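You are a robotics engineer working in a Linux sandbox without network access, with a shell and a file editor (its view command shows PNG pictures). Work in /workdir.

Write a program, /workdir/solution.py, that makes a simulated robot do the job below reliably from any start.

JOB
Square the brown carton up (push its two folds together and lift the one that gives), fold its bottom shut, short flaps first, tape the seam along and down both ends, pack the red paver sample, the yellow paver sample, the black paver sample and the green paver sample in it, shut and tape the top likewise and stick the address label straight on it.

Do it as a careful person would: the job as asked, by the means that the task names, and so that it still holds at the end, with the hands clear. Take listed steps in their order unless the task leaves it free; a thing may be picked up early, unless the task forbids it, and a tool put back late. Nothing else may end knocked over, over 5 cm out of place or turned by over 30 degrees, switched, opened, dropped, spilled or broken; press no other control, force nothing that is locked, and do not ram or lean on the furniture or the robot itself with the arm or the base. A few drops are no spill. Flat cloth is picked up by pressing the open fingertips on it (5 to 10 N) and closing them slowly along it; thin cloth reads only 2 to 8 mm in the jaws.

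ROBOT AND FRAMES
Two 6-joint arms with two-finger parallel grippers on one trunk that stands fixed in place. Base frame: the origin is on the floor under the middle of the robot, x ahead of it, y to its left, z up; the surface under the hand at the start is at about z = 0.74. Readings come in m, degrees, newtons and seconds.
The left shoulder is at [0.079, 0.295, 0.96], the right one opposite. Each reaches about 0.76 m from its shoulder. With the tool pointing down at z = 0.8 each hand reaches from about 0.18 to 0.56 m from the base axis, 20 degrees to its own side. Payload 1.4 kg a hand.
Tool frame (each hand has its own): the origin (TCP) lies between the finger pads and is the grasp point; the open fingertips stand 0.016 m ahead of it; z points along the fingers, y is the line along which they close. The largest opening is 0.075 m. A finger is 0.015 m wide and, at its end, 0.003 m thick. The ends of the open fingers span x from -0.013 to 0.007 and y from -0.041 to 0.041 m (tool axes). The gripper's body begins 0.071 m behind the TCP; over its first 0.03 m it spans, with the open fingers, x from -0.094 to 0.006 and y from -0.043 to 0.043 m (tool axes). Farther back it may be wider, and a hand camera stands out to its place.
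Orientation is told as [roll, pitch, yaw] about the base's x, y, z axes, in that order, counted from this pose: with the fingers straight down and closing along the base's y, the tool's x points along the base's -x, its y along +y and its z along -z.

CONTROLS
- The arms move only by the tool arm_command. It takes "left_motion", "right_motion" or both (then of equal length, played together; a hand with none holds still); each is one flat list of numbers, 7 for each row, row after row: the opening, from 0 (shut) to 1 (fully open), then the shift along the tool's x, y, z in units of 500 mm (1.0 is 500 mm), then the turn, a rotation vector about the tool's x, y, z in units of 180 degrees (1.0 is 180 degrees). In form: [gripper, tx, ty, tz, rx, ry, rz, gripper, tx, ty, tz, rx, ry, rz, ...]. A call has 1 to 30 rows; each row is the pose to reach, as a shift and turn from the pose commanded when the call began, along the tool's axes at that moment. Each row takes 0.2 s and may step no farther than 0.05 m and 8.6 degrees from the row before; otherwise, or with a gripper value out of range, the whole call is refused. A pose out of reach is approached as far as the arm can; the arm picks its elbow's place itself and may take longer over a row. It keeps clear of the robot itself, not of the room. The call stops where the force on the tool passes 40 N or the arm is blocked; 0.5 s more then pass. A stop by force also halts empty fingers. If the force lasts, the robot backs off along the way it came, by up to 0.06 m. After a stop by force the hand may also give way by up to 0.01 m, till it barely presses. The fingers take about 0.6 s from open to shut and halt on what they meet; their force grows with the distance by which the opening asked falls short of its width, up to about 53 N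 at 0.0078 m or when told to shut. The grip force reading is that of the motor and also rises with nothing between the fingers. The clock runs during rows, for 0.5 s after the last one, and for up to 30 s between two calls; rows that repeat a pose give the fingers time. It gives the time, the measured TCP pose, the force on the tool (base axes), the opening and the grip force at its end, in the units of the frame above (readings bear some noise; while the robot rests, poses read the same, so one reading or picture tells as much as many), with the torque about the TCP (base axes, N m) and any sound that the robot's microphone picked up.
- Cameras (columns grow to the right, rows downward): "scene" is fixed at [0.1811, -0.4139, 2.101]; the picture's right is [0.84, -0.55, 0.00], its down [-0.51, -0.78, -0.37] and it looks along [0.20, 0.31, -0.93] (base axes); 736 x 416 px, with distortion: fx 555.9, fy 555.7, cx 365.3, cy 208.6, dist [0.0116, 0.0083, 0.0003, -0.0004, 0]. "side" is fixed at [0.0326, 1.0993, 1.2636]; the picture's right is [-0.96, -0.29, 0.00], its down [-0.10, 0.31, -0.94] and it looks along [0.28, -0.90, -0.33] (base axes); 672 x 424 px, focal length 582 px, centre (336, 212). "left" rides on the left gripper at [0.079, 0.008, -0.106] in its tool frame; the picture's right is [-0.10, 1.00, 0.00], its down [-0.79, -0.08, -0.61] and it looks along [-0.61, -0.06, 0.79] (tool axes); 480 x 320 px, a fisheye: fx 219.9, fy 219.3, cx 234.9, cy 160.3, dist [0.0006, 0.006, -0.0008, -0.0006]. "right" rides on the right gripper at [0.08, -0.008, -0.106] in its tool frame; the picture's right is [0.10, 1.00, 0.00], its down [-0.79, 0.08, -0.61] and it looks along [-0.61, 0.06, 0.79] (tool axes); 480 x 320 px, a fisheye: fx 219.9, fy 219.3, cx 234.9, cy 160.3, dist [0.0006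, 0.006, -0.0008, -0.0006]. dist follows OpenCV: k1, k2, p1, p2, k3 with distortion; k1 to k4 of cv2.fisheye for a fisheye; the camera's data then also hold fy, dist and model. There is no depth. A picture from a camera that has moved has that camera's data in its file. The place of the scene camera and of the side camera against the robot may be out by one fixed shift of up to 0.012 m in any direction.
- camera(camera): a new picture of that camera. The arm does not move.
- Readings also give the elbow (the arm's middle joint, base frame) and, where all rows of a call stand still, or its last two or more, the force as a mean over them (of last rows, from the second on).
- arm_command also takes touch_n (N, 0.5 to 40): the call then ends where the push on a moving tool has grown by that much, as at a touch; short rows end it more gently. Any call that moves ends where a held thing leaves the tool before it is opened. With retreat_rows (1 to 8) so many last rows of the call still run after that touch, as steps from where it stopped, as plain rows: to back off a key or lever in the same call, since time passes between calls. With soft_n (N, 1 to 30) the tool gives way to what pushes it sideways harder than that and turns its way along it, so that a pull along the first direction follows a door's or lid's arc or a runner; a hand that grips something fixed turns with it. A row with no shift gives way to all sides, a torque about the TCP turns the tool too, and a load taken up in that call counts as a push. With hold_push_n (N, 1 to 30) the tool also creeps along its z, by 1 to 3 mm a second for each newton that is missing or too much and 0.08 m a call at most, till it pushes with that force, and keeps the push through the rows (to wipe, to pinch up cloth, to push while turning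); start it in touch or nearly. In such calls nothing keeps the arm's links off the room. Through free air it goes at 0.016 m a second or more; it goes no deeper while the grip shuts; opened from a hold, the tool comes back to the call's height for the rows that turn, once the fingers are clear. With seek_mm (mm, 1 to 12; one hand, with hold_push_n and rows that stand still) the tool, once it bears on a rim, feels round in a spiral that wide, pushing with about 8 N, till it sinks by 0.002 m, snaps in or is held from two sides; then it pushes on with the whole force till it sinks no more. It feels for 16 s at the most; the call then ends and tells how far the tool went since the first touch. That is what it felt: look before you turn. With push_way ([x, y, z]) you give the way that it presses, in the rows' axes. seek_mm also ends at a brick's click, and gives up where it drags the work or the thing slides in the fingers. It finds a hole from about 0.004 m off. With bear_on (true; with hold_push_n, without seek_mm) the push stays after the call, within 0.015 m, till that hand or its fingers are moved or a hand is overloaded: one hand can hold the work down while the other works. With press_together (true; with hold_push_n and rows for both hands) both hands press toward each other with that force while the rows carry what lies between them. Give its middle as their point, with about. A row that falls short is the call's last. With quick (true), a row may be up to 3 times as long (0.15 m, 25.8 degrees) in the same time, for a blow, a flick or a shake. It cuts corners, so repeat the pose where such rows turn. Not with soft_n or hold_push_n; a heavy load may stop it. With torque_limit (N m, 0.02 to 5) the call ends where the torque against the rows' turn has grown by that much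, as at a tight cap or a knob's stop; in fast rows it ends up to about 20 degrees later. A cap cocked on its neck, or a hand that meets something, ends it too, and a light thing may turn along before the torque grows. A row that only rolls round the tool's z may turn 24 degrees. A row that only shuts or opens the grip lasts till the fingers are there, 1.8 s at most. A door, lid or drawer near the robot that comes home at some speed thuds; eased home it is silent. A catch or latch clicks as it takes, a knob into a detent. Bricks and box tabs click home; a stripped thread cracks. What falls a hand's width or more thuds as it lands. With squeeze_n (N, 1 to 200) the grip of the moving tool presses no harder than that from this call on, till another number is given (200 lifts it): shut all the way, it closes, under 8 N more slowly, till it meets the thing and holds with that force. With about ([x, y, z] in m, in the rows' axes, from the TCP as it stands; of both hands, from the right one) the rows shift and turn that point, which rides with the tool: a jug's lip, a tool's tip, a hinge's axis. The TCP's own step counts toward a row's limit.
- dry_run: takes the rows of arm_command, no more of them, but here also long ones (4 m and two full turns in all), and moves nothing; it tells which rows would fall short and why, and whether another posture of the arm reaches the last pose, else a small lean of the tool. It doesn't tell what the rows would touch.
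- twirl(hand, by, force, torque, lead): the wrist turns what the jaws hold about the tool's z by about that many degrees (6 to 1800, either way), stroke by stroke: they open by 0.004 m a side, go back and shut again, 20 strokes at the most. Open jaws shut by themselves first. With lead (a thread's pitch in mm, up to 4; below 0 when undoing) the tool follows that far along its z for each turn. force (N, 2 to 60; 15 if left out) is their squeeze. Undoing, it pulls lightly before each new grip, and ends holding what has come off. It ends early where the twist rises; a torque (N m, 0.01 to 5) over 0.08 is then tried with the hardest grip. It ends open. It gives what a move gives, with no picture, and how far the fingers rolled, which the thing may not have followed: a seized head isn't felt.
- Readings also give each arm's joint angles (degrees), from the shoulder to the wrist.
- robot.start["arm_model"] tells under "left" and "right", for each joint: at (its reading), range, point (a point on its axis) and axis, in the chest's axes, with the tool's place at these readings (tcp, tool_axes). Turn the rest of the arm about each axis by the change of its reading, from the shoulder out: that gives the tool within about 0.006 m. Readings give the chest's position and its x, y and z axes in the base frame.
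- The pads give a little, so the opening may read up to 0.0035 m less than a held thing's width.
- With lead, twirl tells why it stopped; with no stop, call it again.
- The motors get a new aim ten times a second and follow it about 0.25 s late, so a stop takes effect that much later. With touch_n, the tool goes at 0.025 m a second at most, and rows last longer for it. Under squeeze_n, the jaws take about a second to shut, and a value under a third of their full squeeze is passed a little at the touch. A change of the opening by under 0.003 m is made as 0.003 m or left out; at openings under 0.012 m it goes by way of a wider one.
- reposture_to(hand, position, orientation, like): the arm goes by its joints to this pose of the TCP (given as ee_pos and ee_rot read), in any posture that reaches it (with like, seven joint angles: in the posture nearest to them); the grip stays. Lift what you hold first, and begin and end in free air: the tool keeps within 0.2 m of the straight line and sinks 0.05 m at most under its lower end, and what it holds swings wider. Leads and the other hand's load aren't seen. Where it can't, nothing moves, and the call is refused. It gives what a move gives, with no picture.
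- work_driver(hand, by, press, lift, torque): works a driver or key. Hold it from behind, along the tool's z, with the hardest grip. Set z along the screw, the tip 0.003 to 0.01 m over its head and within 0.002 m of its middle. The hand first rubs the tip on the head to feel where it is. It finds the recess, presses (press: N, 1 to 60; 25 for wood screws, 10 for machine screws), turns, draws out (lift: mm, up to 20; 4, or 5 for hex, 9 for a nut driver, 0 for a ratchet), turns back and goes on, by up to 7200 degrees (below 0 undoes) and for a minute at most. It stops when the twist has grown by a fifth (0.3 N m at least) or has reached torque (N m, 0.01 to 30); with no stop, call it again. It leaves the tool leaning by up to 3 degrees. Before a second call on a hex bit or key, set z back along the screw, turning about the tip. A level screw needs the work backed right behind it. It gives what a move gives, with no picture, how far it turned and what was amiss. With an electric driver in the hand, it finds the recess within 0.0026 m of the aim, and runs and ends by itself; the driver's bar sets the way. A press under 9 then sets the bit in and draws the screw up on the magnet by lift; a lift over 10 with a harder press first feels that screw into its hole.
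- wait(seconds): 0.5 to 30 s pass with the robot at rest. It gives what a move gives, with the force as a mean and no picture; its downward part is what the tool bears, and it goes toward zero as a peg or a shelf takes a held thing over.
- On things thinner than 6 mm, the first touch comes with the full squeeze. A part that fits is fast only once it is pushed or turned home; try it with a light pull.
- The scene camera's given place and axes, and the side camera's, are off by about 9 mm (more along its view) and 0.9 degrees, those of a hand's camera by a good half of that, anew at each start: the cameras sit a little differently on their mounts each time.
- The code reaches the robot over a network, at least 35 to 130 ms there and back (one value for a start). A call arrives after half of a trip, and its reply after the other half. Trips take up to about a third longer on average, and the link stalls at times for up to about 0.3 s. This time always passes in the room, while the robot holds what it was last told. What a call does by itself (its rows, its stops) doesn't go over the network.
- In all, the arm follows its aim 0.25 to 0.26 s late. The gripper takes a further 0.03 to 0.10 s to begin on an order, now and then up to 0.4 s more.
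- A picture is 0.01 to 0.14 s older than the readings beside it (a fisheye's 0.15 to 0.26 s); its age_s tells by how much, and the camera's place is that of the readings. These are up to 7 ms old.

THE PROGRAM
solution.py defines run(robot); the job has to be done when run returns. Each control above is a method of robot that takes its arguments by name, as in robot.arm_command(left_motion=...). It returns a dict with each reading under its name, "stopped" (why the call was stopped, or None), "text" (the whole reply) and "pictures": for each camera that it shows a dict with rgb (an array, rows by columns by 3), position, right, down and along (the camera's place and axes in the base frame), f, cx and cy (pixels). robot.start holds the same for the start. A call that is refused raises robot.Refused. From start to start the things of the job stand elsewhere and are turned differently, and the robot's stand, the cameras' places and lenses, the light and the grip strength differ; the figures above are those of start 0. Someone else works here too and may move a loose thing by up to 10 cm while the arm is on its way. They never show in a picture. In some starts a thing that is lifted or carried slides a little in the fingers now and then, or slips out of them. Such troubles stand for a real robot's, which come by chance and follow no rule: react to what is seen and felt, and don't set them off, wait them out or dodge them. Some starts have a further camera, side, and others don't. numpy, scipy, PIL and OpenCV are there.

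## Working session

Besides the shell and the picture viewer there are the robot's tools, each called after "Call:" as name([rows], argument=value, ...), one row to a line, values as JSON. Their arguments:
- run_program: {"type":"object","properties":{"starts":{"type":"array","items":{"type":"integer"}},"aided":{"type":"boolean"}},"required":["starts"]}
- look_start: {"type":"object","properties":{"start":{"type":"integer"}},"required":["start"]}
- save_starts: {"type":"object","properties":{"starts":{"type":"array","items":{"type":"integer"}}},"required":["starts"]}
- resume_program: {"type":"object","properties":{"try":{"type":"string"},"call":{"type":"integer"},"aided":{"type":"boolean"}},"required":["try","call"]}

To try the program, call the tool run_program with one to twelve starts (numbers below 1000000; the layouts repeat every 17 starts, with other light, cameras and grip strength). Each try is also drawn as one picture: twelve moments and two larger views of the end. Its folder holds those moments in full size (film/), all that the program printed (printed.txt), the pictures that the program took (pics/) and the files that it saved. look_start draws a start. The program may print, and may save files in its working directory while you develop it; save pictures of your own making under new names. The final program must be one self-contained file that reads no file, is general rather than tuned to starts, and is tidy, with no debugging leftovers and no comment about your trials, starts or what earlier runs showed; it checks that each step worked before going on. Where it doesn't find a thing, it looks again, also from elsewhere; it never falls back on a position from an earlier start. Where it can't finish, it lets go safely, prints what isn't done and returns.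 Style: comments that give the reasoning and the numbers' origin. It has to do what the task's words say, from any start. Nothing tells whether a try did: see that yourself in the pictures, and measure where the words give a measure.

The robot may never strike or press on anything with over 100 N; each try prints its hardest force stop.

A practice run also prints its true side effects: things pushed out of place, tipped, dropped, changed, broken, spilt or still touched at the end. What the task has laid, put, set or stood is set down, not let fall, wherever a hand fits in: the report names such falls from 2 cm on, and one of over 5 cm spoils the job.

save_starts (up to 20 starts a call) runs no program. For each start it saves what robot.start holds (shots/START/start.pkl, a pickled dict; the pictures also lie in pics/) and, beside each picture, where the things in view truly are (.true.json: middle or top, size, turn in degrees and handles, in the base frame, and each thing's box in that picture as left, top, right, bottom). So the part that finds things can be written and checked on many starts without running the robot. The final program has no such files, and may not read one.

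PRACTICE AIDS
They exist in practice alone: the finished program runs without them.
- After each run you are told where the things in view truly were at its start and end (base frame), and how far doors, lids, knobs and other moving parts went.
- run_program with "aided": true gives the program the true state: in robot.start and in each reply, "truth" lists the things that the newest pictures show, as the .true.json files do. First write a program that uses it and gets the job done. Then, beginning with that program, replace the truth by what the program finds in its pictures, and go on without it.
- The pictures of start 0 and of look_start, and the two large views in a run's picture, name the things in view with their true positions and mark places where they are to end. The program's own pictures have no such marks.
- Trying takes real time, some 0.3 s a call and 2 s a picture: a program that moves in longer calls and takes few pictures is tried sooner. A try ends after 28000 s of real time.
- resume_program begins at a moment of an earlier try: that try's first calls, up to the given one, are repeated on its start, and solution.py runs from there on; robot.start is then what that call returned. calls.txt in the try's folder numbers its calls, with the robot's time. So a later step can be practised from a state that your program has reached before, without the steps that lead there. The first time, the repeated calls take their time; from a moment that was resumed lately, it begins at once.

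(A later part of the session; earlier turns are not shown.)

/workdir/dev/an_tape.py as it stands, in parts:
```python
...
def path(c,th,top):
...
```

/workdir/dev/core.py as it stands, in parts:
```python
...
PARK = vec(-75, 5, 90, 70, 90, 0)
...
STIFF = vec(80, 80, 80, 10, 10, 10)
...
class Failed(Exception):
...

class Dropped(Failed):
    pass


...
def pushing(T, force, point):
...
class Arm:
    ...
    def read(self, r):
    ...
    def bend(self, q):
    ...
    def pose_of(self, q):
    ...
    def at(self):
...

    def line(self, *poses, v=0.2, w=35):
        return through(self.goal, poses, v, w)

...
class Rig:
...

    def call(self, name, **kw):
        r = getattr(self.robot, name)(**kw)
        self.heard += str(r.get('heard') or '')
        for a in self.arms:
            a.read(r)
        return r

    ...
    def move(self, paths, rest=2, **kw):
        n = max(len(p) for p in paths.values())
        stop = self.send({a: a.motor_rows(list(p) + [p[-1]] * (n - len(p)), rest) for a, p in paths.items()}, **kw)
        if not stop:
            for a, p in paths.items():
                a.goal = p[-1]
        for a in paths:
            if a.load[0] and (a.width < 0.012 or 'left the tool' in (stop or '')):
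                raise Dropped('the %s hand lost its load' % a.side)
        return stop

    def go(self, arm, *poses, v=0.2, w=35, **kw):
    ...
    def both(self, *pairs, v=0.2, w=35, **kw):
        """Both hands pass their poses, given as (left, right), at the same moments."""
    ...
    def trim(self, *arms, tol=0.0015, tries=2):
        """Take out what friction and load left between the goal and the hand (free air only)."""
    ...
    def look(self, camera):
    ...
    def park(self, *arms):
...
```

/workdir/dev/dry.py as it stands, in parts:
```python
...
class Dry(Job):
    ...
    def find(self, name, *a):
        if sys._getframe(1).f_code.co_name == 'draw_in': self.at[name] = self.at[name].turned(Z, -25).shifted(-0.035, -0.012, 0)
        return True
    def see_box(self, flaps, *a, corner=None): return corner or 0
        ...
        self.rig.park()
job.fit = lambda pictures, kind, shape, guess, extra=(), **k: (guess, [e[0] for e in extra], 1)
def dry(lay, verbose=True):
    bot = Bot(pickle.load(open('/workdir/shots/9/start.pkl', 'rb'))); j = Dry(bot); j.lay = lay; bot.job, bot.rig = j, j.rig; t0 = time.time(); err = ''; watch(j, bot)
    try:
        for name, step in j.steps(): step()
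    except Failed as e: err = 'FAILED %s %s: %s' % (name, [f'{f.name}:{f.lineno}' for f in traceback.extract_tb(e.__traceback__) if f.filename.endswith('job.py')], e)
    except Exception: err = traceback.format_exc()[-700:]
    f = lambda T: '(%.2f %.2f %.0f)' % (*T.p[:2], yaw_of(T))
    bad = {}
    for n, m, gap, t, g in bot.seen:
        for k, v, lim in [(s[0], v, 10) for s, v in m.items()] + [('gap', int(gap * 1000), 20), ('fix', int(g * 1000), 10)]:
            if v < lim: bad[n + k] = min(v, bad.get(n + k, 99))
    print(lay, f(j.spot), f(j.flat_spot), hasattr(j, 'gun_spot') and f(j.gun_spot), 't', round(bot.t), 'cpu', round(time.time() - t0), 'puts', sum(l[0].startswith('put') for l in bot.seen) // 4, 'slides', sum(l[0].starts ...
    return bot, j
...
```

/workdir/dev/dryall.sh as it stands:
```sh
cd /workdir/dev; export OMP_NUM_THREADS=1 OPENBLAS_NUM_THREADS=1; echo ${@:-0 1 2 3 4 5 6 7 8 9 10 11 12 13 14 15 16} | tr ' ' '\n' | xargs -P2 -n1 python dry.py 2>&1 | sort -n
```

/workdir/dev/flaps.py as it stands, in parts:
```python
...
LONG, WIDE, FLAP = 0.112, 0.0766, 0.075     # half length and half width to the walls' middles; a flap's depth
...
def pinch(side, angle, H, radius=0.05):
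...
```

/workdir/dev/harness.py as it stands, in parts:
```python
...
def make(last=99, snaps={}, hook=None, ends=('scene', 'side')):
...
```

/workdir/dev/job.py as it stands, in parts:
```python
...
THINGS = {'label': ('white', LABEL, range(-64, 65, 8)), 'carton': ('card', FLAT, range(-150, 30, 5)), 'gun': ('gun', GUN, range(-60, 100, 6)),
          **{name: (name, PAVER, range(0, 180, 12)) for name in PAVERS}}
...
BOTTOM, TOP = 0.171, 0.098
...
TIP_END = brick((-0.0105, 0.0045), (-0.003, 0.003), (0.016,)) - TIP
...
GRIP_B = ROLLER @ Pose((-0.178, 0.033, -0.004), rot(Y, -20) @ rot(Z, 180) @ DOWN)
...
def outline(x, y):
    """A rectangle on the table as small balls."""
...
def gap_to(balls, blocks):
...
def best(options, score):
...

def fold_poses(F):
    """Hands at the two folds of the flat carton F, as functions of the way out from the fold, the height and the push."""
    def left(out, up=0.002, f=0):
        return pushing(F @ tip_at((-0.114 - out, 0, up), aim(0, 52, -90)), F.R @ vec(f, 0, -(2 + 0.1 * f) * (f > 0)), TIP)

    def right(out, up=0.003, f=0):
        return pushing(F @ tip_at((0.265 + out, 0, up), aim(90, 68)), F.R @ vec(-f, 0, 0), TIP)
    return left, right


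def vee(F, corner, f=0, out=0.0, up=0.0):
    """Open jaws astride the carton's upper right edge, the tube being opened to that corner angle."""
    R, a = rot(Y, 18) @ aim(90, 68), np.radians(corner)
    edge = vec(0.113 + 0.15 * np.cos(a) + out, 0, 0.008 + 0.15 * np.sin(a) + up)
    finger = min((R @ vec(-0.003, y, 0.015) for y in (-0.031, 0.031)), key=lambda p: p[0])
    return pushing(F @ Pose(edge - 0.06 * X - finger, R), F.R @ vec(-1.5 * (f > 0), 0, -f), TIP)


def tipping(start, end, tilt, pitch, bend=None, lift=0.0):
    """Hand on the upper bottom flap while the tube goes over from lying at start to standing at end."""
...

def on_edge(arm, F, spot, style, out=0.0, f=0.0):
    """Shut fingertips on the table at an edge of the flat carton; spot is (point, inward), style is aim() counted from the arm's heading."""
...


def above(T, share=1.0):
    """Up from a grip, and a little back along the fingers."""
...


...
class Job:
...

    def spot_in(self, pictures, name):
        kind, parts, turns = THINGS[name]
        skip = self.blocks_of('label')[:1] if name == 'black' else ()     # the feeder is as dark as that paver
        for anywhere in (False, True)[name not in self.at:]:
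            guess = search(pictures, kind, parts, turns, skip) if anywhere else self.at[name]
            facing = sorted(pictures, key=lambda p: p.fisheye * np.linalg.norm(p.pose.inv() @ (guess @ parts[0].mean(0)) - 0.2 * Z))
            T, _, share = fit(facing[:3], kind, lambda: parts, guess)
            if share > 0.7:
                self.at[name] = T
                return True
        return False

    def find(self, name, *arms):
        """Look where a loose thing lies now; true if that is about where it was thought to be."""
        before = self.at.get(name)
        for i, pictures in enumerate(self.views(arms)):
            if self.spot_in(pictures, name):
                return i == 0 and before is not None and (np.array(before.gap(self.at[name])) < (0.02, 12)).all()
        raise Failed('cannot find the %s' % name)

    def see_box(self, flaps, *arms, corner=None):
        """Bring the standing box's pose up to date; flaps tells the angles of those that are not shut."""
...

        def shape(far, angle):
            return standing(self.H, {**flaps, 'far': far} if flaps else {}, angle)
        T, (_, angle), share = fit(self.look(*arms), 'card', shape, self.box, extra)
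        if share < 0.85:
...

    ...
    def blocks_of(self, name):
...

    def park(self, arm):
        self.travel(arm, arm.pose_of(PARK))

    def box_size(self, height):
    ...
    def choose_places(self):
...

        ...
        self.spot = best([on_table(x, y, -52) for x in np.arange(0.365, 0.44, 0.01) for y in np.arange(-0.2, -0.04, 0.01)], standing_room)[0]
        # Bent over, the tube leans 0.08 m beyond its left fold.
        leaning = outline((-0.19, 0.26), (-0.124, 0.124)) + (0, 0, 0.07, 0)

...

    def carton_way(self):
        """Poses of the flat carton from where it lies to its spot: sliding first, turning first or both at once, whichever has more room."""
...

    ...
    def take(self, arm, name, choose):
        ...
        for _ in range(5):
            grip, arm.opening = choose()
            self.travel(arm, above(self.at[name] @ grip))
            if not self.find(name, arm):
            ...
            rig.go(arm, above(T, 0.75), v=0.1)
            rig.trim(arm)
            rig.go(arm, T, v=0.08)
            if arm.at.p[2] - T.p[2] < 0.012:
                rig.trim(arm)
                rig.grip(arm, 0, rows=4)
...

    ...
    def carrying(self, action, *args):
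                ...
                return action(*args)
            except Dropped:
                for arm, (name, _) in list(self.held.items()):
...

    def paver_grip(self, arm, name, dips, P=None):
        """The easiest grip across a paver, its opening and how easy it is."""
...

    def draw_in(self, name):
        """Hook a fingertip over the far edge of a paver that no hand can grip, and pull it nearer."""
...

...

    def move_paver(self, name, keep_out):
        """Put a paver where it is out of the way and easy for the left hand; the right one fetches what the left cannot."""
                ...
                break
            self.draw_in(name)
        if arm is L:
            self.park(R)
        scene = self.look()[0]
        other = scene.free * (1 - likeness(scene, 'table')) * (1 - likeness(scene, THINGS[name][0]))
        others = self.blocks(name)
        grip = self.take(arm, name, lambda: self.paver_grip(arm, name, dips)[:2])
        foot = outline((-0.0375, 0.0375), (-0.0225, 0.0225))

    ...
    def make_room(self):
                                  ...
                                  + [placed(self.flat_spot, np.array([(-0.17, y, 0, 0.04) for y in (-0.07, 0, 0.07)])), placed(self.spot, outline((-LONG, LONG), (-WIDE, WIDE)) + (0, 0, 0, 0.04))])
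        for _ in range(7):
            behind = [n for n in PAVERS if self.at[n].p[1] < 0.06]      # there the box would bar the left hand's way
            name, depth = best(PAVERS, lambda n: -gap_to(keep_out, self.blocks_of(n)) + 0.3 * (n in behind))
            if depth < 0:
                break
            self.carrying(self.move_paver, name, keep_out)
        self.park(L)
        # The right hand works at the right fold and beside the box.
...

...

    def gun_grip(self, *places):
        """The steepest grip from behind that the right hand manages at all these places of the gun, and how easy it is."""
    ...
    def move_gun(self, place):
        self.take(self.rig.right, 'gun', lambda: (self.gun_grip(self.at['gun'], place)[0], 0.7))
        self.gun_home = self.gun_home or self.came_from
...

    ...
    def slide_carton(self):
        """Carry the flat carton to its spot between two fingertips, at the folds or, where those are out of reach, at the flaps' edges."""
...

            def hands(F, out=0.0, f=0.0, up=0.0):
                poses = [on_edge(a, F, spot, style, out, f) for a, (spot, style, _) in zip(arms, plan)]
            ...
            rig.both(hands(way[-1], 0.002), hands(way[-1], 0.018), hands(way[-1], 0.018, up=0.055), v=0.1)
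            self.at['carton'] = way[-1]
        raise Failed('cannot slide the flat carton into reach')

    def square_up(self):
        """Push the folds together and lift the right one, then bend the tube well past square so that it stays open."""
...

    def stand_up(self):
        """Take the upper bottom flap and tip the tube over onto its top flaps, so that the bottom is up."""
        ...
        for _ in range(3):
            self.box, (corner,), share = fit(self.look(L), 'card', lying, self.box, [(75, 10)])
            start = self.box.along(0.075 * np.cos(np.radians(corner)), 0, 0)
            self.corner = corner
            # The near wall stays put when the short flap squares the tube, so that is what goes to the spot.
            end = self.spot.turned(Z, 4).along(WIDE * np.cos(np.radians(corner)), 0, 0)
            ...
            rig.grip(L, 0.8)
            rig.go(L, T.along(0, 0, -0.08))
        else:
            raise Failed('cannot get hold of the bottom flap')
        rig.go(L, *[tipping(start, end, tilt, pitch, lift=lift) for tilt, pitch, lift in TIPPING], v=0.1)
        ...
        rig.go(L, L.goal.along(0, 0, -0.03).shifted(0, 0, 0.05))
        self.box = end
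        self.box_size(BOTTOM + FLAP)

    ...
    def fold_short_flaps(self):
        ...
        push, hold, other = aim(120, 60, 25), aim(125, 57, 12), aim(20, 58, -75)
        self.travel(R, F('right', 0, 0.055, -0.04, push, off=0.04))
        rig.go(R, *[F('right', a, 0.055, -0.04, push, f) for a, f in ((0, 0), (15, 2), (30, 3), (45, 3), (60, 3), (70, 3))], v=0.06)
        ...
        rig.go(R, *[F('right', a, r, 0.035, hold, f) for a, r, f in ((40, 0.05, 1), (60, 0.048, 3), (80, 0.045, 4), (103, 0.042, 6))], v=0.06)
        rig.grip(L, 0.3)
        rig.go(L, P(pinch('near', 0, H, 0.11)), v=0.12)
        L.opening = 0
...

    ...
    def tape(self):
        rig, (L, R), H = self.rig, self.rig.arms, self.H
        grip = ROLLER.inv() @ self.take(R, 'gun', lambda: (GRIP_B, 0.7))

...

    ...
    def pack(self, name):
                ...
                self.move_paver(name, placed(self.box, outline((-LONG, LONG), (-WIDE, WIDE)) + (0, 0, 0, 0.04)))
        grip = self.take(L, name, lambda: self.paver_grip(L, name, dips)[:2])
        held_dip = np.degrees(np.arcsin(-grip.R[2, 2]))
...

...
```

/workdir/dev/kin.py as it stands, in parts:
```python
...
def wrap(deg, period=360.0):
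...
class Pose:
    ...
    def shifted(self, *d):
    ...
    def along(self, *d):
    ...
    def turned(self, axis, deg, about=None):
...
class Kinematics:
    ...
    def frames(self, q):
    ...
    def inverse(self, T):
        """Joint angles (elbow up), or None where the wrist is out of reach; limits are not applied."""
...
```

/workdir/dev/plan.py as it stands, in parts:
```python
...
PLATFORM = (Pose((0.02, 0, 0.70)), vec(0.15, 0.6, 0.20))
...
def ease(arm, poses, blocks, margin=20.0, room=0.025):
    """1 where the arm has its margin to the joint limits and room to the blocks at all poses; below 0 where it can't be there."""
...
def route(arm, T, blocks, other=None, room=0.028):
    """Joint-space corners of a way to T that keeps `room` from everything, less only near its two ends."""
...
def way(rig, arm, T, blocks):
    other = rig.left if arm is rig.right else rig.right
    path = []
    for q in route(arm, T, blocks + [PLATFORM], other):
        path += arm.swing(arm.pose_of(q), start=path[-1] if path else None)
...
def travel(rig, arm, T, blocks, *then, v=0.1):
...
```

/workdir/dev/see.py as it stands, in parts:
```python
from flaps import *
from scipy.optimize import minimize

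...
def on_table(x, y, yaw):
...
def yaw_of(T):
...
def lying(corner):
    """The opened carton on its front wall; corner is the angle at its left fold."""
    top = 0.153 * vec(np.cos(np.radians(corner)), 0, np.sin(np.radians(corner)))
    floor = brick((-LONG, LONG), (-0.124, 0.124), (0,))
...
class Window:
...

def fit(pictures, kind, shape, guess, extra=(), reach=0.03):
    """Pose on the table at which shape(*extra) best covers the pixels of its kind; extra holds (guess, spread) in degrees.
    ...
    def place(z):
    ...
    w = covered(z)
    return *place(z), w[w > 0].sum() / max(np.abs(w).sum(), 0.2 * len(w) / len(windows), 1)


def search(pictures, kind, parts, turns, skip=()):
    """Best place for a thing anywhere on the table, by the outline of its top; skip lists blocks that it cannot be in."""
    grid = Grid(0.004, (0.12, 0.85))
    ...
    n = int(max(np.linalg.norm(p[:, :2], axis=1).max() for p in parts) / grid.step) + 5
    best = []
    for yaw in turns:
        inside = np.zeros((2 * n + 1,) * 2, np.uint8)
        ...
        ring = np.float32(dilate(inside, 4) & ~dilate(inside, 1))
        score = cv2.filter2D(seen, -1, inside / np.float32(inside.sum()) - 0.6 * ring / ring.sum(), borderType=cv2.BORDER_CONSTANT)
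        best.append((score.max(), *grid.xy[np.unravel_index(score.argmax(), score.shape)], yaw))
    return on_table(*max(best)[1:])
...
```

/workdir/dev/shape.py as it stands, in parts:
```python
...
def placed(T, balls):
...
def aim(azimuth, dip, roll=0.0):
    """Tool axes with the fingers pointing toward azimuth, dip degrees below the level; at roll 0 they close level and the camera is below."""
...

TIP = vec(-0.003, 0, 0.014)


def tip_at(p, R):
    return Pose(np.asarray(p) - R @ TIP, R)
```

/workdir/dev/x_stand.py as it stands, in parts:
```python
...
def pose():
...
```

View /workdir/v/a.png

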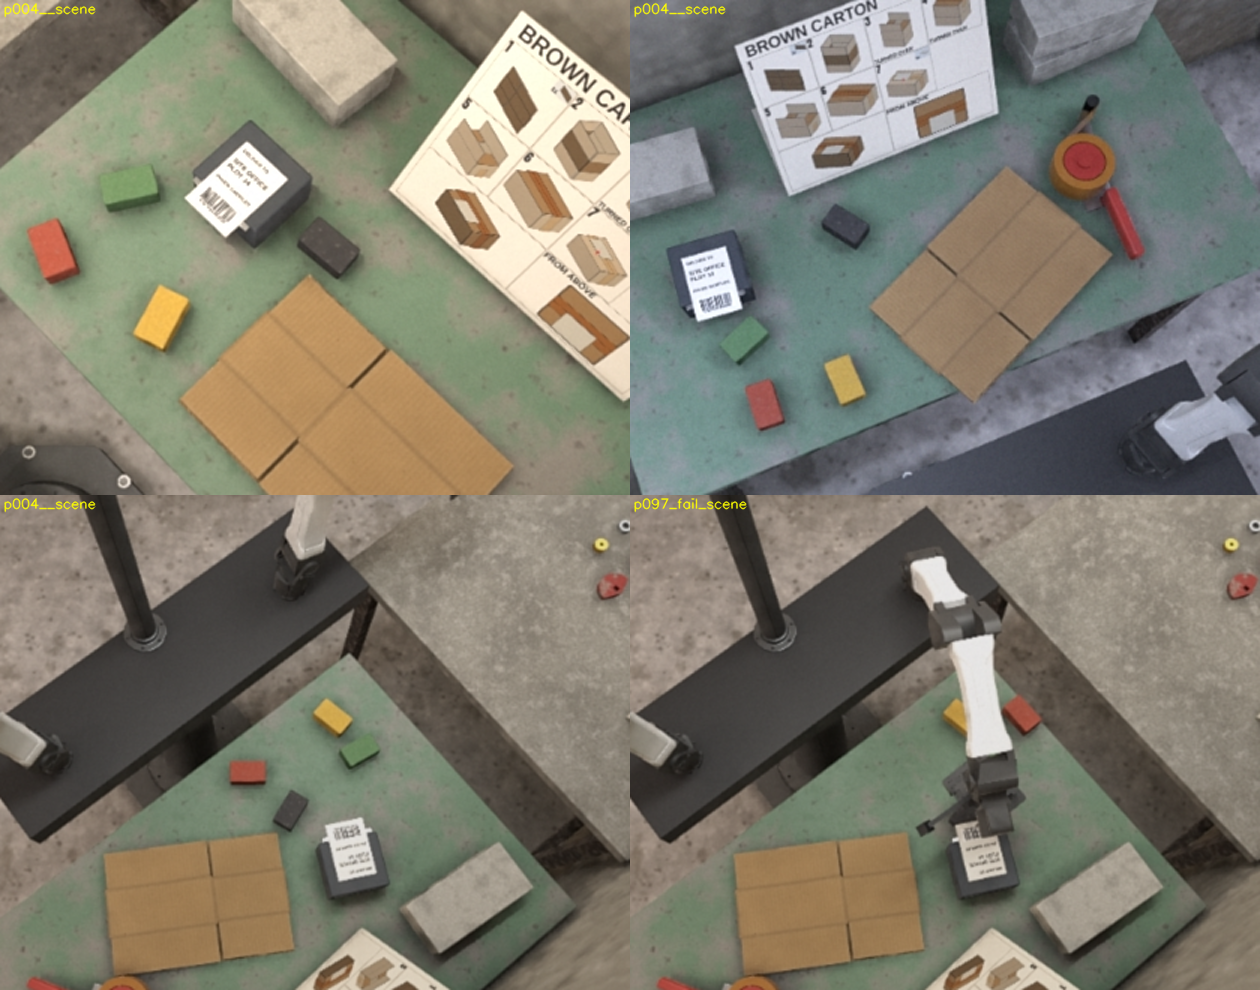

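```bash
cd /workdir; cp dev/job.py dev/job_v1.py; cp dev/see.py dev/see_v1.py; python - <<'EOF'
import re
def sub(path, old, new, cnt=1):
    s = open(path).read()
    assert s.count(old) >= 1, (path, old[:60])
    open(path, 'w').write(s.replace(old, new) if cnt == 0 else s.replace(old, new, cnt))
def between(path, a, b, new):
    s = open(path).read(); i = s.index(a); j = s.index(b, i)
    open(path, 'w').write(s[:i] + new + s[j:])
J, SEE, C = 'dev/job.py', 'dev/see.py', 'dev/core.py'
sub(C, "class Dropped(Failed):", "class Upset(Failed):")
sub(C, "raise Dropped(", "raise Upset(")
sub(C, """    def line(self, *poses""", """    def grounded(self, T, force, least):
        \"\"\"T with the fingertips pushing sideways, and down so hard that they stay on the table even where nothing pushes back.\"\"\"
        q = self.kin.inverse(self.base.inv() @ T)
        if q is None:
            return T
        tool, P, A = self.kin.frames(q)
        J = np.cross(A, tool @ TIP - P)
        rise = (J[:, 2] / STIFF) @ J
        return pushing(T, force - Z * (least + max(rise @ force / rise[2], 0)), TIP)

    def line(self, *poses""")
sub(C, "MARKS = ", "TIP = vec(-0.003, 0, 0.014)\nMARKS = ")
sub('dev/shape.py', "TIP = vec(-0.003, 0, 0.014)\n\n\n", "")
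sub(SEE, """    return *place(z), w[w > 0].sum() / max(np.abs(w).sum(), 0.2 * len(w) / len(windows), 1)""",
 """    return Fit(*place(z), w[w > 0].sum() / max(np.abs(w).sum(), 0.2 * len(w) / len(windows), 1), w.sum() * step ** 2)""")
sub(SEE, "def fit(pictures", "Fit = namedtuple('Fit', 'pose values share area')\n\n\ndef fit(pictures")
sub(SEE, "from scipy.optimize import minimize", "from collections import namedtuple\nfrom scipy.optimize import minimize")
sub(SEE, "def search(pictures, kind, parts, turns, skip=()):\n    \"\"\"Best place for a thing anywhere on the table, by the outline of its top; skip lists blocks that it cannot be in.\"\"\"",
 "def search(pictures, kind, parts, turns, allowed, skip=()):\n    \"\"\"Best place for a thing, by the outline of its top, among the places that allowed(xy) passes; skip lists blocks that it cannot be in.\"\"\"")
sub(SEE, "    best = []\n    for yaw in turns:", "    best, barred = [], ~allowed(grid.xy)\n    for yaw in turns:")
sub(SEE, "borderType=cv2.BORDER_CONSTANT)\n        best", "borderType=cv2.BORDER_CONSTANT) - 9 * barred\n        best")

between(J, "    def spot_in(", "    def find(", '''    def spot_in(self, pictures, name):
        kind, parts, turns = THINGS[name]
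        skip = self.blocks_of('label')[:1] if name == 'black' else ()     # the feeder is as dark as that paver
        before = self.at.get(name)

        def allowed(xy):
            on_top = (xy[..., 0] > self.edge - 0.03) & (xy[..., 0] < self.wall + 0.05) & (xy[..., 1] < 0.4)
            return on_top & (np.linalg.norm(xy - before.p[:2], axis=-1) < 0.2) if before else on_top
        guesses = [search(pictures, kind, parts, turns, allowed, skip)]
        if before:
            near = before.gap(guesses[0])[0] < 0.012 and abs(wrap(yaw_of(before) - yaw_of(guesses[0]), 180)) < 15
            guesses = [before] + guesses * (not near)
        middle = guesses[0] @ parts[0].mean(0)
        facing = sorted(pictures, key=lambda p: p.fisheye * np.linalg.norm(p.pose.inv() @ middle - 0.2 * Z))[:3]
        found = max((fit(facing, kind, lambda: parts, guess) for guess in guesses), key=lambda f: f.area)
        if found.share > 0.7:
            self.at[name] = found.pose
        return found.share > 0.7

''')
sub(J, "        T, (_, angle), share = fit(self.look(*arms), 'card', shape, self.box, extra)", "        T, (_, angle), share, _ = fit(self.look(*arms), 'card', shape, self.box, extra)")

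# take / carrying / nudge
sub(J, """            grip, arm.opening = choose()
            self.travel(arm, above(self.at[name] @ grip))""", """            grip, arm.opening, easy = choose()
            if easy < 0.1:
                raise Upset('the %s hand has no room to take the %s' % (arm.side, name))
            self.travel(arm, above(self.at[name] @ grip))""")
sub(J, """            rig.trim(arm)
            rig.go(arm, T, v=0.08)
            if arm.at.p[2] - T.p[2] < 0.012:""", """            rig.trim(arm)
            if arm.at.p[2] - arm.goal.p[2] < 0.012:
                rig.go(arm, T, v=0.08)
            if arm.at.p[2] - T.p[2] < 0.012:""")
sub(J, "except Dropped:", "except Upset:")
sub(J, "lambda: self.paver_grip(arm, name, dips)[:2])", "lambda: self.paver_grip(arm, name, dips))")
sub(J, "lambda: self.paver_grip(L, name, dips)[:2])", "lambda: self.paver_grip(L, name, dips))")
sub(J, "lambda: (self.gun_grip(self.at['gun'], place)[0], 0.7))", "lambda: (self.gun_grip(self.at['gun'], place)[0], 0.7, 1))")
sub(J, "lambda: (GRIP_B, 0.7))", "lambda: (GRIP_B, 0.7, 1))")
between(J, "    def draw_in(", "    def move_paver(", '''    def nudge(self, name):
        """Push or pull a paver that no hand can grip, with shut fingertips, to where one can."""
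        P, arms = self.at[name], self.rig.arms
        blocks, solid = self.blocks(name), self.blocks(name, 'carton')
        foot = outline((-0.0375, 0.0375), (-0.0225, 0.0225))
        spots = [(vec(s * 0.0375, 0, 0), -s * X) for s in (-1, 1)] + [(vec(x, s * 0.0225, 0), -s * Y) for s in (-1, 1) for x in (-0.027, 0, 0.027)]
        pushes = [(spot, P.R @ rot(Z, slant) @ inward) for spot, inward in spots for slant in (-25, 0, 25)]

        def worth(push):
            end = slid(P, push[0], 0.05 * push[1])
            grip = max(self.paver_grip(a, name, (46, 60, 80), end)[2] for a in arms)
            room = min(gap_to(placed(end, foot), solid), end.p[0] - self.edge - 0.04, 0.36 - end.p[1], 0.01)
            return np.clip(grip, -1, 0.7) + 60 * room - 3 * min(np.linalg.norm(end.p - a.kin.base) for a in arms)

        def poses(arm, dip, roll, swing):
            touch = P @ spot + 0.028 * Z
            T = tip_at(touch - 0.02 * way, aim(heading(arm, touch) + swing, dip, roll))
            return [T.shifted(0, 0, 0.035), pushing(T, -6 * Z, TIP), pushing(T.shifted(0.062 * way), 4 * way - 6 * Z, TIP), T.shifted(0.055 * way + 0.04 * Z)]
        for arm in arms:
            arm.opening = 0
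        styles = [(arm, dip, roll, swing) for arm in arms for dip in (28, 34, 40, 46, 55, 70) for roll in (90, -90) for swing in (0, -35, 35)]
        for spot, way in sorted(pushes, key=worth, reverse=True):
            (arm, *style), score = best(styles, lambda o: min(ease(o[0], poses(*o), blocks, 12, 0.008), 0.8) + o[1] / 200 - abs(o[3]) / 300)
            if score > 0.6:
                break
        else:
            raise Failed('no hand can reach the %s paver' % name)
        self.park(self.rig.other(arm))
        first, *rest = poses(arm, *style)
        self.travel(arm, first, *rest, v=0.05)
        self.at[name] = slid(P, spot, 0.05 * way)
        self.park(arm)
        self.find(name)
        if 'carton' in self.at:
            self.find('carton')

''')
sub(J, "self.draw_in(name)", "self.nudge(name)")
sub(J, "        if arm is L:\n            self.park(R)\n        scene", "        self.park(self.rig.other(arm))\n        scene")
sub(J, "    def park(self, arm):\n        self.travel(arm, arm.pose_of(PARK))", "    def park(self, arm):\n        if arm.goal.gap(arm.pose_of(PARK))[0] > 0.02:\n            self.travel(arm, arm.pose_of(PARK))")
sub(C, "    def call(self, name", "    def other(self, arm):\n        return self.left if arm is self.right else self.right\n\n    def call(self, name")
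sub('dev/plan.py', "    other = rig.left if arm is rig.right else rig.right\n    path = []\n    for q in route(arm, T, blocks + [PLATFORM], other):", "    path = []\n    for q in route(arm, T, blocks + [PLATFORM], rig.other(arm)):")

between(J, "def fold_poses(F):", "def vee(", '''def heading(arm, point):
    d = point - arm.kin.base
    return np.degrees(np.arctan2(d[1], d[0]))


def slid(P, spot, shift):
    """Where a paver ends that is dragged by a spot of it; its friction acts at a mean radius of 0.0235 m."""
    for _ in range(5):
        r = P.R @ spot
        P = P.turned(Z, np.degrees(np.cross(r, shift / 5)[2] / (0.0235 ** 2 + r @ r)), P @ spot).shifted(shift / 5)
    return P


def fold_poses(F):
    """Hands at the two folds of the flat carton F, as functions of the way out from the fold, the height and the pushes inward and down."""
    def left(out, up=0.001, f=0, down=0):
        return pushing(F @ tip_at((-0.114 - out, 0, up), aim(0, 52, -90)), F.R @ vec(f, 0, -down), TIP)

    def right(out, up=0.003, f=0, down=0):
        return pushing(F @ tip_at((0.265 + out, 0, up), aim(90, 68)), F.R @ vec(-f, 0, -down), TIP)
    return left, right


''')
between(J, "def on_edge(", "def above(", '''def on_edge(arm, F, spot, style, out=0.0):
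    """Shut fingertips on the table at an edge of the flat carton; spot is (point, inward), style is aim() counted from the arm's heading."""
    p, n = F @ spot[0], F.R @ spot[1]
    R = aim(heading(arm, p) + style[0], *style[1:])
    end = TIP_END @ R.T
    return tip_at(p - n * ((end @ n).max() + out) - Z * end[:, 2].min(), R)


''')
between(J, "        # Bent over, the tube leans", "    def carton_way(", '''        spots = [on_table(x, y, yaw) for x in np.arange(0.33, 0.48, 0.02) for y in np.arange(-0.21, -0.06, 0.02) for yaw in (-90, -80, -70, -60)]
        self.flat_spot = best(spots, lambda F: self.opening_room(F, fixed) - 1.5 * F.gap(self.at['carton'])[0] - abs(yaw_of(F) + 78) / 150)[0]

    def opening_room(self, F, blocks):
        """How easily (1 at best) the flat carton is opened and stood up where it lies at F."""
        L, R = self.rig.arms
        leaning = outline((-0.19, 0.26), (-0.124, 0.124)) + (0, 0, 0.07, 0)      # bent over, the tube leans 0.08 m beyond its left fold
        room = min(gap_to(placed(F, leaning), blocks) / 0.02, ((F @ (0.26 * X))[0] - self.edge) / 0.08, ((F @ (-0.11 * X))[0] - self.edge) / 0.05)
        if room < 0.2:
            return room - 9
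        left, right = fold_poses(F)
        lifting = [tipping(F, self.spot, *pose) for pose in ((0, 30, 0), (0, 30), (45, 66))]
        return min(room, ease(L, [left(0.025), left(0)] + lifting, blocks), ease(R, [right(0), vee(F, 40), vee(F, 148)], blocks))

''')
sub(J, """        for _ in range(7):
            self.find('carton')
            d, turn = self.at['carton'].gap(self.flat_spot)
            if d < 0.015 and turn < 5:
                return
            way, blocks = self.carton_way(), self.blocks('carton')
""", """        for attempt in range(8):
            self.find('carton')
            way, blocks = self.carton_way(), self.blocks('carton')
            d, turn = self.at['carton'].gap(self.flat_spot)
            if d < 0.012 and turn < 4 or d < 0.06 and turn < 15 and self.opening_room(self.at['carton'], blocks) > 0.8 - 0.08 * attempt:
                return
""")
between(J, "            def hands(F, out=0.0, f=0.0, up=0.0):", "            self.at['carton'] = way[-1]", '''            def hands(F, out=0.0, up=0.0, f=None):
                poses = [on_edge(a, F, spot, style, out).shifted(0, 0, up) for a, (spot, style, _) in zip(arms, plan)]
                return poses if f is None else [a.grounded(T, f * F.R @ spot[1], 2.0) for a, T, (spot, *_) in zip(arms, poses, plan)]
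            for a, T in zip(arms, hands(way[0], 0.018, 0.05)):
                self.travel(a, T)
            if not self.find('carton', *arms) or self.at['carton'].gap(way[0])[0] > 0.008:
                continue
            if not rig.both(hands(way[0], 0.018, 0.006), hands(way[0], 0.018, f=0), hands(way[0], 0.002, f=1), *[hands(F, f=4) for F in way], v=0.06, w=15):
                rig.both(hands(way[-1], 0.002, f=0), hands(way[-1], 0.014, 0.004), v=0.06)
            rig.both([a.goal.shifted(0, 0, 0.05) for a in arms], v=0.1)
''')
between(J, "    def square_up(self):", "    def stand_up(", '''    def see_tube(self, F, corner, *arms):
        """Pose and corner angle of the carton that lies on its front wall, whether it is open as thought or has fallen flat."""
        pictures = self.look(*arms)
        flat = search(pictures, *THINGS['carton'], lambda xy: np.linalg.norm(xy - F.p[:2], axis=-1) < 0.2)
        fits = [fit(pictures, 'card', lying, T, [(angle, 15)]) for T, angle in ((F, corner), (F, 32), (flat, 2))]
        found = max(fits, key=lambda f: f.area)
        if found.share < 0.8:
            raise Failed('the carton is not lying where it should')
        return found.pose, found.values[0]

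    def pop(self, force):
        """Push the flat carton's folds together and lift the right one."""
        rig, (L, R) = self.rig, self.rig.arms
        for _ in range(4):
            self.slide_carton()
            left, right = fold_poses(self.at['carton'])
            self.travel(L, left(0.02, 0.06))
            self.travel(R, right(0.02, 0.06))
            if self.find('carton', L, R):
                break
        F = self.at['carton']
        left, right = fold_poses(F)

        def arc(corner, f=0):
            a = np.radians(corner)
            return right(-0.15 * (1 - np.cos(a)), 0.15 * np.sin(a) - 0.002, f)
        # The left tip has to meet the lower layer, so it is pressed on the table, and it pushes less than the right one, lest it ride up.
        rig.both((left(0.02, 0.004), right(0.02, 0.006)), (left(0.012, down=4), right(0.012, down=2)), (left(0, f=2, down=6), right(0, down=2)),
                 (left(0, f=3, down=10), right(0, f=4, down=2)), v=0.05)
        if not rig.both((left(0, f=6, down=11), right(0, 0.018, 8)), (left(0, f=0.8 * force, down=13), right(0, 0.018, force)), v=0.04):
            rig.both(*[(left(0, f=0.8 * f, down=4 + 0.4 * f), arc(a, f)) for a, f in ((5, 0.7 * force), (15, 12), (20, 7), (30, 5), (50, 3), (70, 2), (90, 2))], v=0.05)
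            rig.go(R, arc(70), arc(50), arc(35), v=0.1)
        rig.go(R, R.goal.shifted(F.R @ vec(0.03, 0, 0.03)), R.goal.shifted(F.R @ vec(0.03, 0, 0.08)), v=0.1)
        return self.see_tube(F, 32, R)

    def bend_over(self, F, corner):
        """Bend the tube well past square: a crease keeps about half of its deepest bend."""
        rig, (L, R) = self.rig, self.rig.arms
        left = fold_poses(F)[0]
        self.box, self.bulk = F, ((-0.115, 0.115 + 0.15 * np.cos(np.radians(corner))), (-0.124, 0.124), (0, 0.005 + 0.15 * np.sin(np.radians(corner))))
        self.at.pop('carton', None)
        L.opening, R.opening = 0, 0.8
        if L.goal.gap(left(0))[0] > 0.02:
            self.travel(L, left(0.035, 0.03), left(0.015, 0.004), left(0, f=2, down=4))
        self.travel(R, vee(F, corner, 0, 0.02, 0.05))
        # Past square, the right hand's weight holds the tube on the table, and the left hand has to make way.
        rig.go(R, vee(F, corner, 0, 0.02, 0.004), *[vee(F, a, up=0.002) for a in np.linspace(corner, 88, 6)], vee(F, 93, 6), vee(F, 99, 10), v=0.08)
        rig.go(L, left(0.004, 0.003), left(0.04, 0.006), left(0.156, 0.17))
        rig.go(R, vee(F, 104, 7), *[vee(F, a, 3) for a in np.linspace(110, 148, 5)], v=0.07)
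        rig.go(R, *[vee(F, a, 1) for a in (135, 120, 105)], vee(F, 92, up=0.003), vee(F, 88, 0, 0.02, 0.05), v=0.08)
        self.bulk = ((-0.115, 0.17), (-0.124, 0.124), (0, 0.155))
        self.park(R)
        return self.see_tube(F, 80, L)

    def square_up(self):
        F, corner = self.at['carton'], 0
        for attempt in range(7):
            if corner < 15:
                self.box, self.at['carton'] = None, F
                F, corner = self.pop(min(25 + 3 * attempt, 31))
            if corner < 15:
                self.rig.go(self.rig.left, self.rig.left.goal.along(0, 0, -0.025), self.rig.left.goal.along(0, 0, -0.025).shifted(0, 0, 0.04), v=0.1)
                continue
            F, corner = self.bend_over(F, corner)
            if corner > 62:
                self.box, self.corner = F, corner
                return
        raise Failed('the carton does not stay open')

''')
sub(J, """            self.box, (corner,), share = fit(self.look(L), 'card', lying, self.box, [(75, 10)])
            start = self.box.along(0.075 * np.cos(np.radians(corner)), 0, 0)
            self.corner = corner
""", """            corner = self.corner
            start = self.box.along(0.075 * np.cos(np.radians(corner)), 0, 0)
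""")
sub(J, """            rig.go(L, T.along(0, 0, -0.08))
        else:""", """            rig.go(L, T.along(0, 0, -0.08))
            self.box, self.corner = self.see_tube(self.box, corner, L)
        else:""")
sub(J, "        self.box = end\n        self.box_size(BOTTOM + FLAP)", "        self.box, self.corner = end, 72\n        self.box_size(BOTTOM + FLAP)")
between(J, "        self.travel(R, F('right', 0, 0.055, -0.04, push, off=0.04))", "        rig.grip(L, 0.3)\n        rig.go(L, P(pinch('near', 0, H, 0.11)), v=0.12)", '''        self.travel(R, F('right', 0, 0.056, -0.054, push, off=0.04))
        rig.go(R, F('right', 0, 0.056, -0.054, push, off=0.022), v=0.06)
        rig.trim(R)
        rig.go(R, *[F('right', a, r, y, push, f) for a, r, y, f in ((0, 0.056, -0.056, 0), (10, 0.056, -0.056, 2.5), (20, 0.056, -0.054, 5), (35, 0.055, -0.048, 4.5), (55, 0.052, -0.04, 3.5))], v=0.05)
        rig.go(R, F('right', 72, 0.05, -0.03, push, 3), *[F('right', a, r, y, hold, f) for a, r, y, f in ((80, 0.047, 0.035, 3), (103, 0.042, 0.035, 6))], v=0.06)
''')
sub(SEE, "    top = 0.153 * vec(np.cos(np.radians(corner)), 0, np.sin(np.radians(corner)))", "    a = np.radians(np.clip(corner, 2, 110))\n    top = 0.153 * vec(np.cos(a), 0, np.sin(a))")
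D = 'dev/dry.py'
sub(D, "        if sys._getframe(1).f_code.co_name == 'draw_in': self.at[name] = self.at[name].turned(Z, -25).shifted(-0.035, -0.012, 0)\n", "")
sub(D, "    def see_box(", "    def see_tube(self, F, corner, *a): return F, corner\n    def see_box(")
sub(D, "(guess, [e[0] for e in extra], 1)", "Fit(guess, [e[0] for e in extra], 1, 1)")
sub(D, "'slides',", "'nudges', sum(l[0].startswith('nudge') for l in bot.seen), 'slides',")
EOF
time bash dev/dryall.sh 14 2 6 15
```

```text
2 (0.41 -0.08 -52) (0.45 -0.17 -80) (0.54 -0.54 40) t 743 cpu 30 puts 8 nudges 4 slides 5 fold_long_flaps:611fix=8 fold_long_flaps:614fix=8 take:261fix=6 nudge:346fix=0 tape:685fix=0 tape:687fix=0 tape:691fix=3 
6 (0.43 -0.08 -52) (0.47 -0.15 -80) (0.54 -0.54 40) t 630 cpu 18 puts 4 nudges 0 slides 5 tape:691fix=8 
14 (0.43 -0.08 -52) (0.47 -0.19 -80) (0.59 -0.61 25) t 707 cpu 24 puts 6 nudges 3 slides 5 tape:691fix=8 
15 (0.40 -0.10 -52) (0.43 -0.21 -70) (0.47 -0.61 25) t 729 cpu 35 puts 7 nudges 0 slides 10 take:261fix=7 slide_carton:464gap=10 fold_long_flaps:611fix=0 fold_long_flaps:614fix=1 fold_long_flaps:618fix=5 fold_long_flaps:621fix=6 fold_long_flaps:609fix=3 fold_long_flaps:610fix=3 fold_long_flaps:636fix=9 tape:685fix=-1 tape:687fix=0 tape:691fix=3 label:778l=9 
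real	1m6.211s
user	1m43.877s
sys	0m2.336s
```

```bash
cd /workdir; cat > solution.py <<'EOF'
import sys; sys.path.insert(0, '/workdir/dev')
import harness
run = harness.make(last=7, snaps={k: ('scene',) for k in ('pop', 'bend_over', 'stand_up', 'fold_', 'turn_over', 'tape', 'label')})
EOF
```

```text
(no output)
```

Call:
resume_program(try="062_start40", call=137, aided=true)

```text
start 40: the program ran to its end; ended at 247 s after 46 calls; force stops 2, the hardest at 40 N; side effects: sample carton right bottom is still touched; picture: runs/063_start40/film.png
truly, at the start (base frame, m): brown carton middle [0.504, -0.159, 0.742], turned -110.0 degrees; paver sample middle [0.539, 0.232, 0.757], turned 59.0 degrees; brown carton inside top [0.464, -0.144, 0.818], turned -110.0 degrees; paver sample middle [0.411, 0.155, 0.757], turned -96.0 degrees; paver sample middle [0.396, 0.244, 0.757], turned 97.0 degrees; paver sample middle [0.548, 0.123, 0.757], turned 46.0 degrees; address label middle [0.693, 0.14, 0.815], turned -77.0 degrees; brown carton left bottom flap middle [0.439, -0.097, 0.748], turned to 0.0 degrees (shut 90.0, open 0.0); brown carton front bottom flap middle [0.423, -0.129, 0.742], turned to 0.0 degrees (shut 90.0, open 0.0); brown carton back bottom flap middle [0.371, -0.27, 0.751], turned to 0.0 degrees (shut 90.0, open 0.0); brown carton right bottom flap middle [0.362, -0.304, 0.744], turned to -0.0 degrees (shut 90.0, open 0.0); brown carton left wall middle [0.516, -0.126, 0.748], turned to 2.0 degrees (shut 90.0, open 0.0); brown carton back wall middle [0.452, -0.3, 0.751], turned to 178.0 degrees (shut 90.0, open 0.0); label feeder middle [0.718, 0.146, 0.777], turned -77.0 degrees; brown carton left top flap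 middle [0.593, -0.155, 0.748], turned to 0.0 degrees (shut 90.0, open 0.0); brown carton front top flap middle [0.585, -0.189, 0.742], turned to 0.0 degrees (shut 90.0, open 0.0)
truly, at the end (base frame, m): brown carton middle [0.513, -0.155, 0.864], turned -24.0 degrees; paver sample middle [0.539, 0.232, 0.757], turned 59.0 degrees; brown carton inside top [0.544, -0.084, 0.906], turned -24.0 degrees; paver sample middle [0.411, 0.155, 0.757], turned -96.0 degrees; paver sample middle [0.396, 0.244, 0.757], turned 97.0 degrees; paver sample middle [0.548, 0.123, 0.757], turned 46.0 degrees; address label middle [0.693, 0.14, 0.815], turned -77.0 degrees; brown carton right bottom flap middle [0.618, -0.115, 0.921], turned to 70.3 degrees (shut 90.0, open 0.0); brown carton front bottom flap middle [0.513, -0.155, 0.95], turned to -1.3 degrees (shut 90.0, open 0.0); brown carton left wall middle [0.445, -0.041, 0.864], turned to 86.8 degrees (shut 90.0, open 0.0); brown carton back wall middle [0.582, -0.017, 0.864], turned to 93.2 degrees (shut 90.0, open 0.0); brown carton back bottom flap middle [0.585, -0.012, 0.95], turned to -9.1 degrees (shut 90.0, open 0.0); brown carton left bottom flap middle [0.446, -0.041, 0.946], turned to 1.3 degrees (shut 90.0, open 0.0); brown carton left top flap middle [0.445, -0.041, 0.782], turned to 0.0 degrees (shut 90.0, open 0.0); brown carton front top flap middle [0.513, -0.155, 0.778], turned to -0.5 degrees (shut 90.0, open 0.0); brown carton back top flap middle [0.582, -0.018, 0.778], turned to 0.9 degrees (shut 90.0, open 0.0)
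truly, parts that move: brown carton left bottom flap turns from 90 (shut) to 0 (open) degrees: 0 at the start, 0 to 1.3 on the way, 1.3 at the end; brown carton front bottom flap turns from 90 (shut) to 0 (open) degrees: 0 at the start, -2.6 to 0.2 on the way, -1.3 at the end; brown carton back bottom flap turns from 90 (shut) to 0 (open) degrees: 0 at the start, -22.7 to 0.2 on the way, -9.1 at the end; brown carton right bottom flap turns from 90 (shut) to 0 (open) degrees: -0 at the start, -0 to 94.8 on the way, 70.3 at the end; brown carton left wall turns from 90 (shut) to 0 (open) degrees: 2 at the start, 2 to 135 on the way, 86.8 at the end; brown carton back wall turns from 90 (shut) to 0 (open) degrees: 178 at the start, 45 to 178 on the way, 93.2 at the end; brown carton left top flap turns from 90 (shut) to 0 (open) degrees: 0 at the start, 0 to 0 on the way, 0 at the end; brown carton front top flap turns from 90 (shut) to 0 (open) degrees: 0 at the start, -3.9 to 4.2 on the way, -0.5 at the end
FAILED 5 fold the bottom shut long ['fold_long_flaps:613'] Failed('the left short flap does not go down')
```

```bash
cd /workdir; d=$(ls -d runs/* | tail -1); echo $d; cut -c1-210 $d/log.txt | head -120
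```

```text
runs/063_start40
[137|0] resumed /workdir/runs/062_start40/ck_04.key 9.999999999998899e-05
[137|0] === STEP 4 fold the bottom shut short
[139|0]   FIT see_box:153 guess (0.432 -0.087 -48) got (0.431 -0.079 -47) [-7. 69.] share 0.98 true (0.439 -0.079 -47) ([0.367, -0.107, 0.864], -47.0, 90) wall 68.1 bw=112 lw=68 rw=68 Kbf=-6 lbf=0 fbf=0 rbf=-0 
[140|204] fold_short_flaps:584 l e[ 4 -2 -4] F[ 1 -2  1] w44.7  
[141|204]   snap fold_short_flaps584 (0.439 -0.079 -47) bw=112 lw=68 rw=68 fbf=0 lbf=0 Kbf=-6 rbf=-0 ftf=2 ltf=0
[142|205] fold_short_flaps:585 l e[ 3 -2 -4] F[-2  0  0] w2.6  
[143|205]   snap fold_short_flaps585 (0.435 -0.080 -46) bw=111 lw=69 rw=69 fbf=-0 lbf=0 Kbf=-6 rbf=-0 ftf=2 ltf=0
[144|210] fold_short_flaps:589 r e[-7  0  2] F[-3 -3 -2] w0.0  
[145|210]   snap fold_short_flaps589 (0.435 -0.080 -47) bw=111 lw=69 rw=69 fbf=-0 rbf=-0 lbf=0 Kbf=-6 ftf=1 ltf=0
[146|212] fold_short_flaps:590 r e[-1  2 -8] F[5 6 3] w0.0  
[147|212]   snap fold_short_flaps590 (0.435 -0.080 -47) bw=111 lw=69 rw=69 fbf=-0 rbf=-0 lbf=0 Kbf=-6 ftf=1 ltf=0
[148|213] fold_short_flaps:591 r e[-1  1 -3] F[2 1 0] w0.0  
[149|213]   snap fold_short_flaps591 (0.435 -0.080 -47) bw=111 lw=69 rw=69 fbf=-0 rbf=-0 lbf=0 Kbf=-6 ftf=1 ltf=0
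[150|215] fold_short_flaps:591 r e[-2 -1 -2] F[2 2 0] w0.0  
[151|215]   snap fold_short_flaps591 (0.435 -0.080 -47) bw=111 lw=69 rw=69 fbf=-0 rbf=-0 lbf=0 Kbf=-6 ftf=1 ltf=0
[152|218] fold_short_flaps:592 r e[ 3 -6  4] F[5 1 5] w0.0  
[153|218]   snap fold_short_flaps592 (0.423 -0.057 -46) bw=92 lw=88 rw=88 fbf=-1 rbf=48 lbf=0 Kbf=-6 ftf=-0 rtf=-0
[154|220] fold_short_flaps:593 r e[ -5 -20  20] F[ 0 -5 12] w0.0  
[155|220]   snap fold_short_flaps593 (0.439 -0.042 -43) bw=96 lw=84 rw=84 rbf=74 fbf=-3 lbf=0 Kbf=-14 rtf=-0 ftf=-4
[156|222] fold_short_flaps:594 l e[ 4  9 -4] F[-1  1  1] w22.9 r e[ -3 -16  18] F[-1 -4 11] w0.0  
[157|222]   snap fold_short_flaps594 (0.445 -0.041 -43) bw=94 lw=86 rw=86 rbf=77 fbf=-2 lbf=0 Kbf=-10 rtf=-0 ftf=-3
[158|224] fold_short_flaps:595 l e[  5   4 -11] F[-2  2 -2] w22.6 r e[  0 -12   5] F[ 0 -3  5] w0.0  
[159|224]   snap fold_short_flaps595 (0.449 -0.042 -42) bw=93 lw=87 rw=87 rbf=94 fbf=-1 lbf=0 Kbf=-9 rtf=-0 ftf=-2
[160|228] fold_short_flaps:597 l e[ 3 -3 -6] F[0 0 1] w0.0 r e[  0 -12   5] F[ 0 -2  5] w0.0  
[161|228]   snap fold_short_flaps597 (0.449 -0.042 -42) bw=93 lw=87 rw=87 rbf=95 lbf=0 fbf=-1 Kbf=-9 rtf=-0 ftf=-2
[162|228]   FIT see_box:153 guess (0.416 -0.055 -47) got (0.439 -0.044 -43) [-13.  90.] share 0.99 true (0.449 -0.042 -42) ([0.396, -0.097, 0.864], -42.0, 90) wall 87.4 bw=93 lw=87 rw=87 rbf=95 lbf=0 fbf=-1 Kbf
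[163|233] fold_short_flaps:599 l e[-34   1 -39] F[0 0 0] w0.0 r e[  0 -10 -12] F[1 3 2] w0.0  
[164|233]   snap fold_short_flaps599 (0.502 -0.054 -29) bw=92 lw=88 rw=88 rbf=86 fbf=-1 lbf=1 Kbf=-9 ltf=0 ftf=-0
[165|235] fold_short_flaps:601 l e[  3   0 -10] F[ 1  1 -2] w0.0 r e[  1 -10 -13] F[2 4 4] w0.0  
[166|235]   snap fold_short_flaps601 (0.503 -0.054 -29) bw=92 lw=88 rw=88 rbf=86 lbf=1 fbf=-1 Kbf=-9 ftf=-0 rtf=-0
[168|235]   snap end04 (0.503 -0.054 -29) bw=92 lw=88 rw=88 rbf=86 lbf=1 fbf=-1 Kbf=-9 ftf=-0 rtf=-0
[169|237] checkpoint 05 call 169 real 456
[169|237] === STEP 5 fold the bottom shut long
[170|241] fold_long_flaps:607 l e[ 7 -1 -9] F[2 0 0] w33.9 r e[  1 -10 -13] F[2 4 3] w0.0  
[171|241]   snap fold_long_flaps607 (0.503 -0.054 -29) bw=92 lw=88 rw=88 rbf=87 fbf=-1 lbf=1 Kbf=-9 ftf=-0 rtf=-0
[173|241]   FIT see_box:153 guess (0.439 -0.044 -43) got (0.482 -0.060 -47) [-15.  90.] share 0.90 true None ([0.463, -0.12, 0.864], -29.0, 90) wall 87.9 bw=92 lw=88 rbf=87 fbf=-1 lbf=1 Kbf=-9 ftf=-0 Ktf=1 ltf=
[174|243] fold_long_flaps:609 l e[ 2 -1 -6] F[-2  0  0] w33.9 r e[  6 -12 -14] F[-1 -2  1] w0.0  
[175|243]   snap fold_long_flaps609 None bw=93 lw=87 rbf=70 lbf=1 fbf=-1 Kbf=-9 ftf=-0 Ktf=1 ltf=0
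[176|245] fold_long_flaps:610 l e[ 2 -2 -6] F[-1  0  0] w13.0 r e[  6 -12 -14] F[-2 -3  1] w0.0  
[177|245]   snap fold_long_flaps610 None bw=93 lw=87 rbf=70 lbf=1 fbf=-1 Kbf=-9 ftf=-0 Ktf=1 ltf=0
[178|247] fold_long_flaps:611 l e[-27  -1 -40] F[-1  0  1] w13.0 r e[  6 -12 -14] F[-2 -4  1] w0.0  
[179|247]   snap fold_long_flaps611 None bw=93 lw=87 rbf=70 fbf=-1 Kbf=-9 lbf=1 ltf=0 ftf=-0 Ktf=1
[179|247] Traceback (most recent call last):
  File "/workdir/dev/harness.py", line 73, in run
    try: step()
         ~~~~^^
  File "/workdir/dev/job.py", line 613, in fold_long_flaps
    raise Failed('the left short flap does not go down')
core.Failed: the left short flap does not go down

[183|247]   snap fail None bw=93 lw=87 rbf=70 fbf=-1 Kbf=-9 lbf=1 ltf=0 ftf=-0 Ktf=1
[183|247] checkpoint crash call 183 real 493
[183|247] end real 493
```

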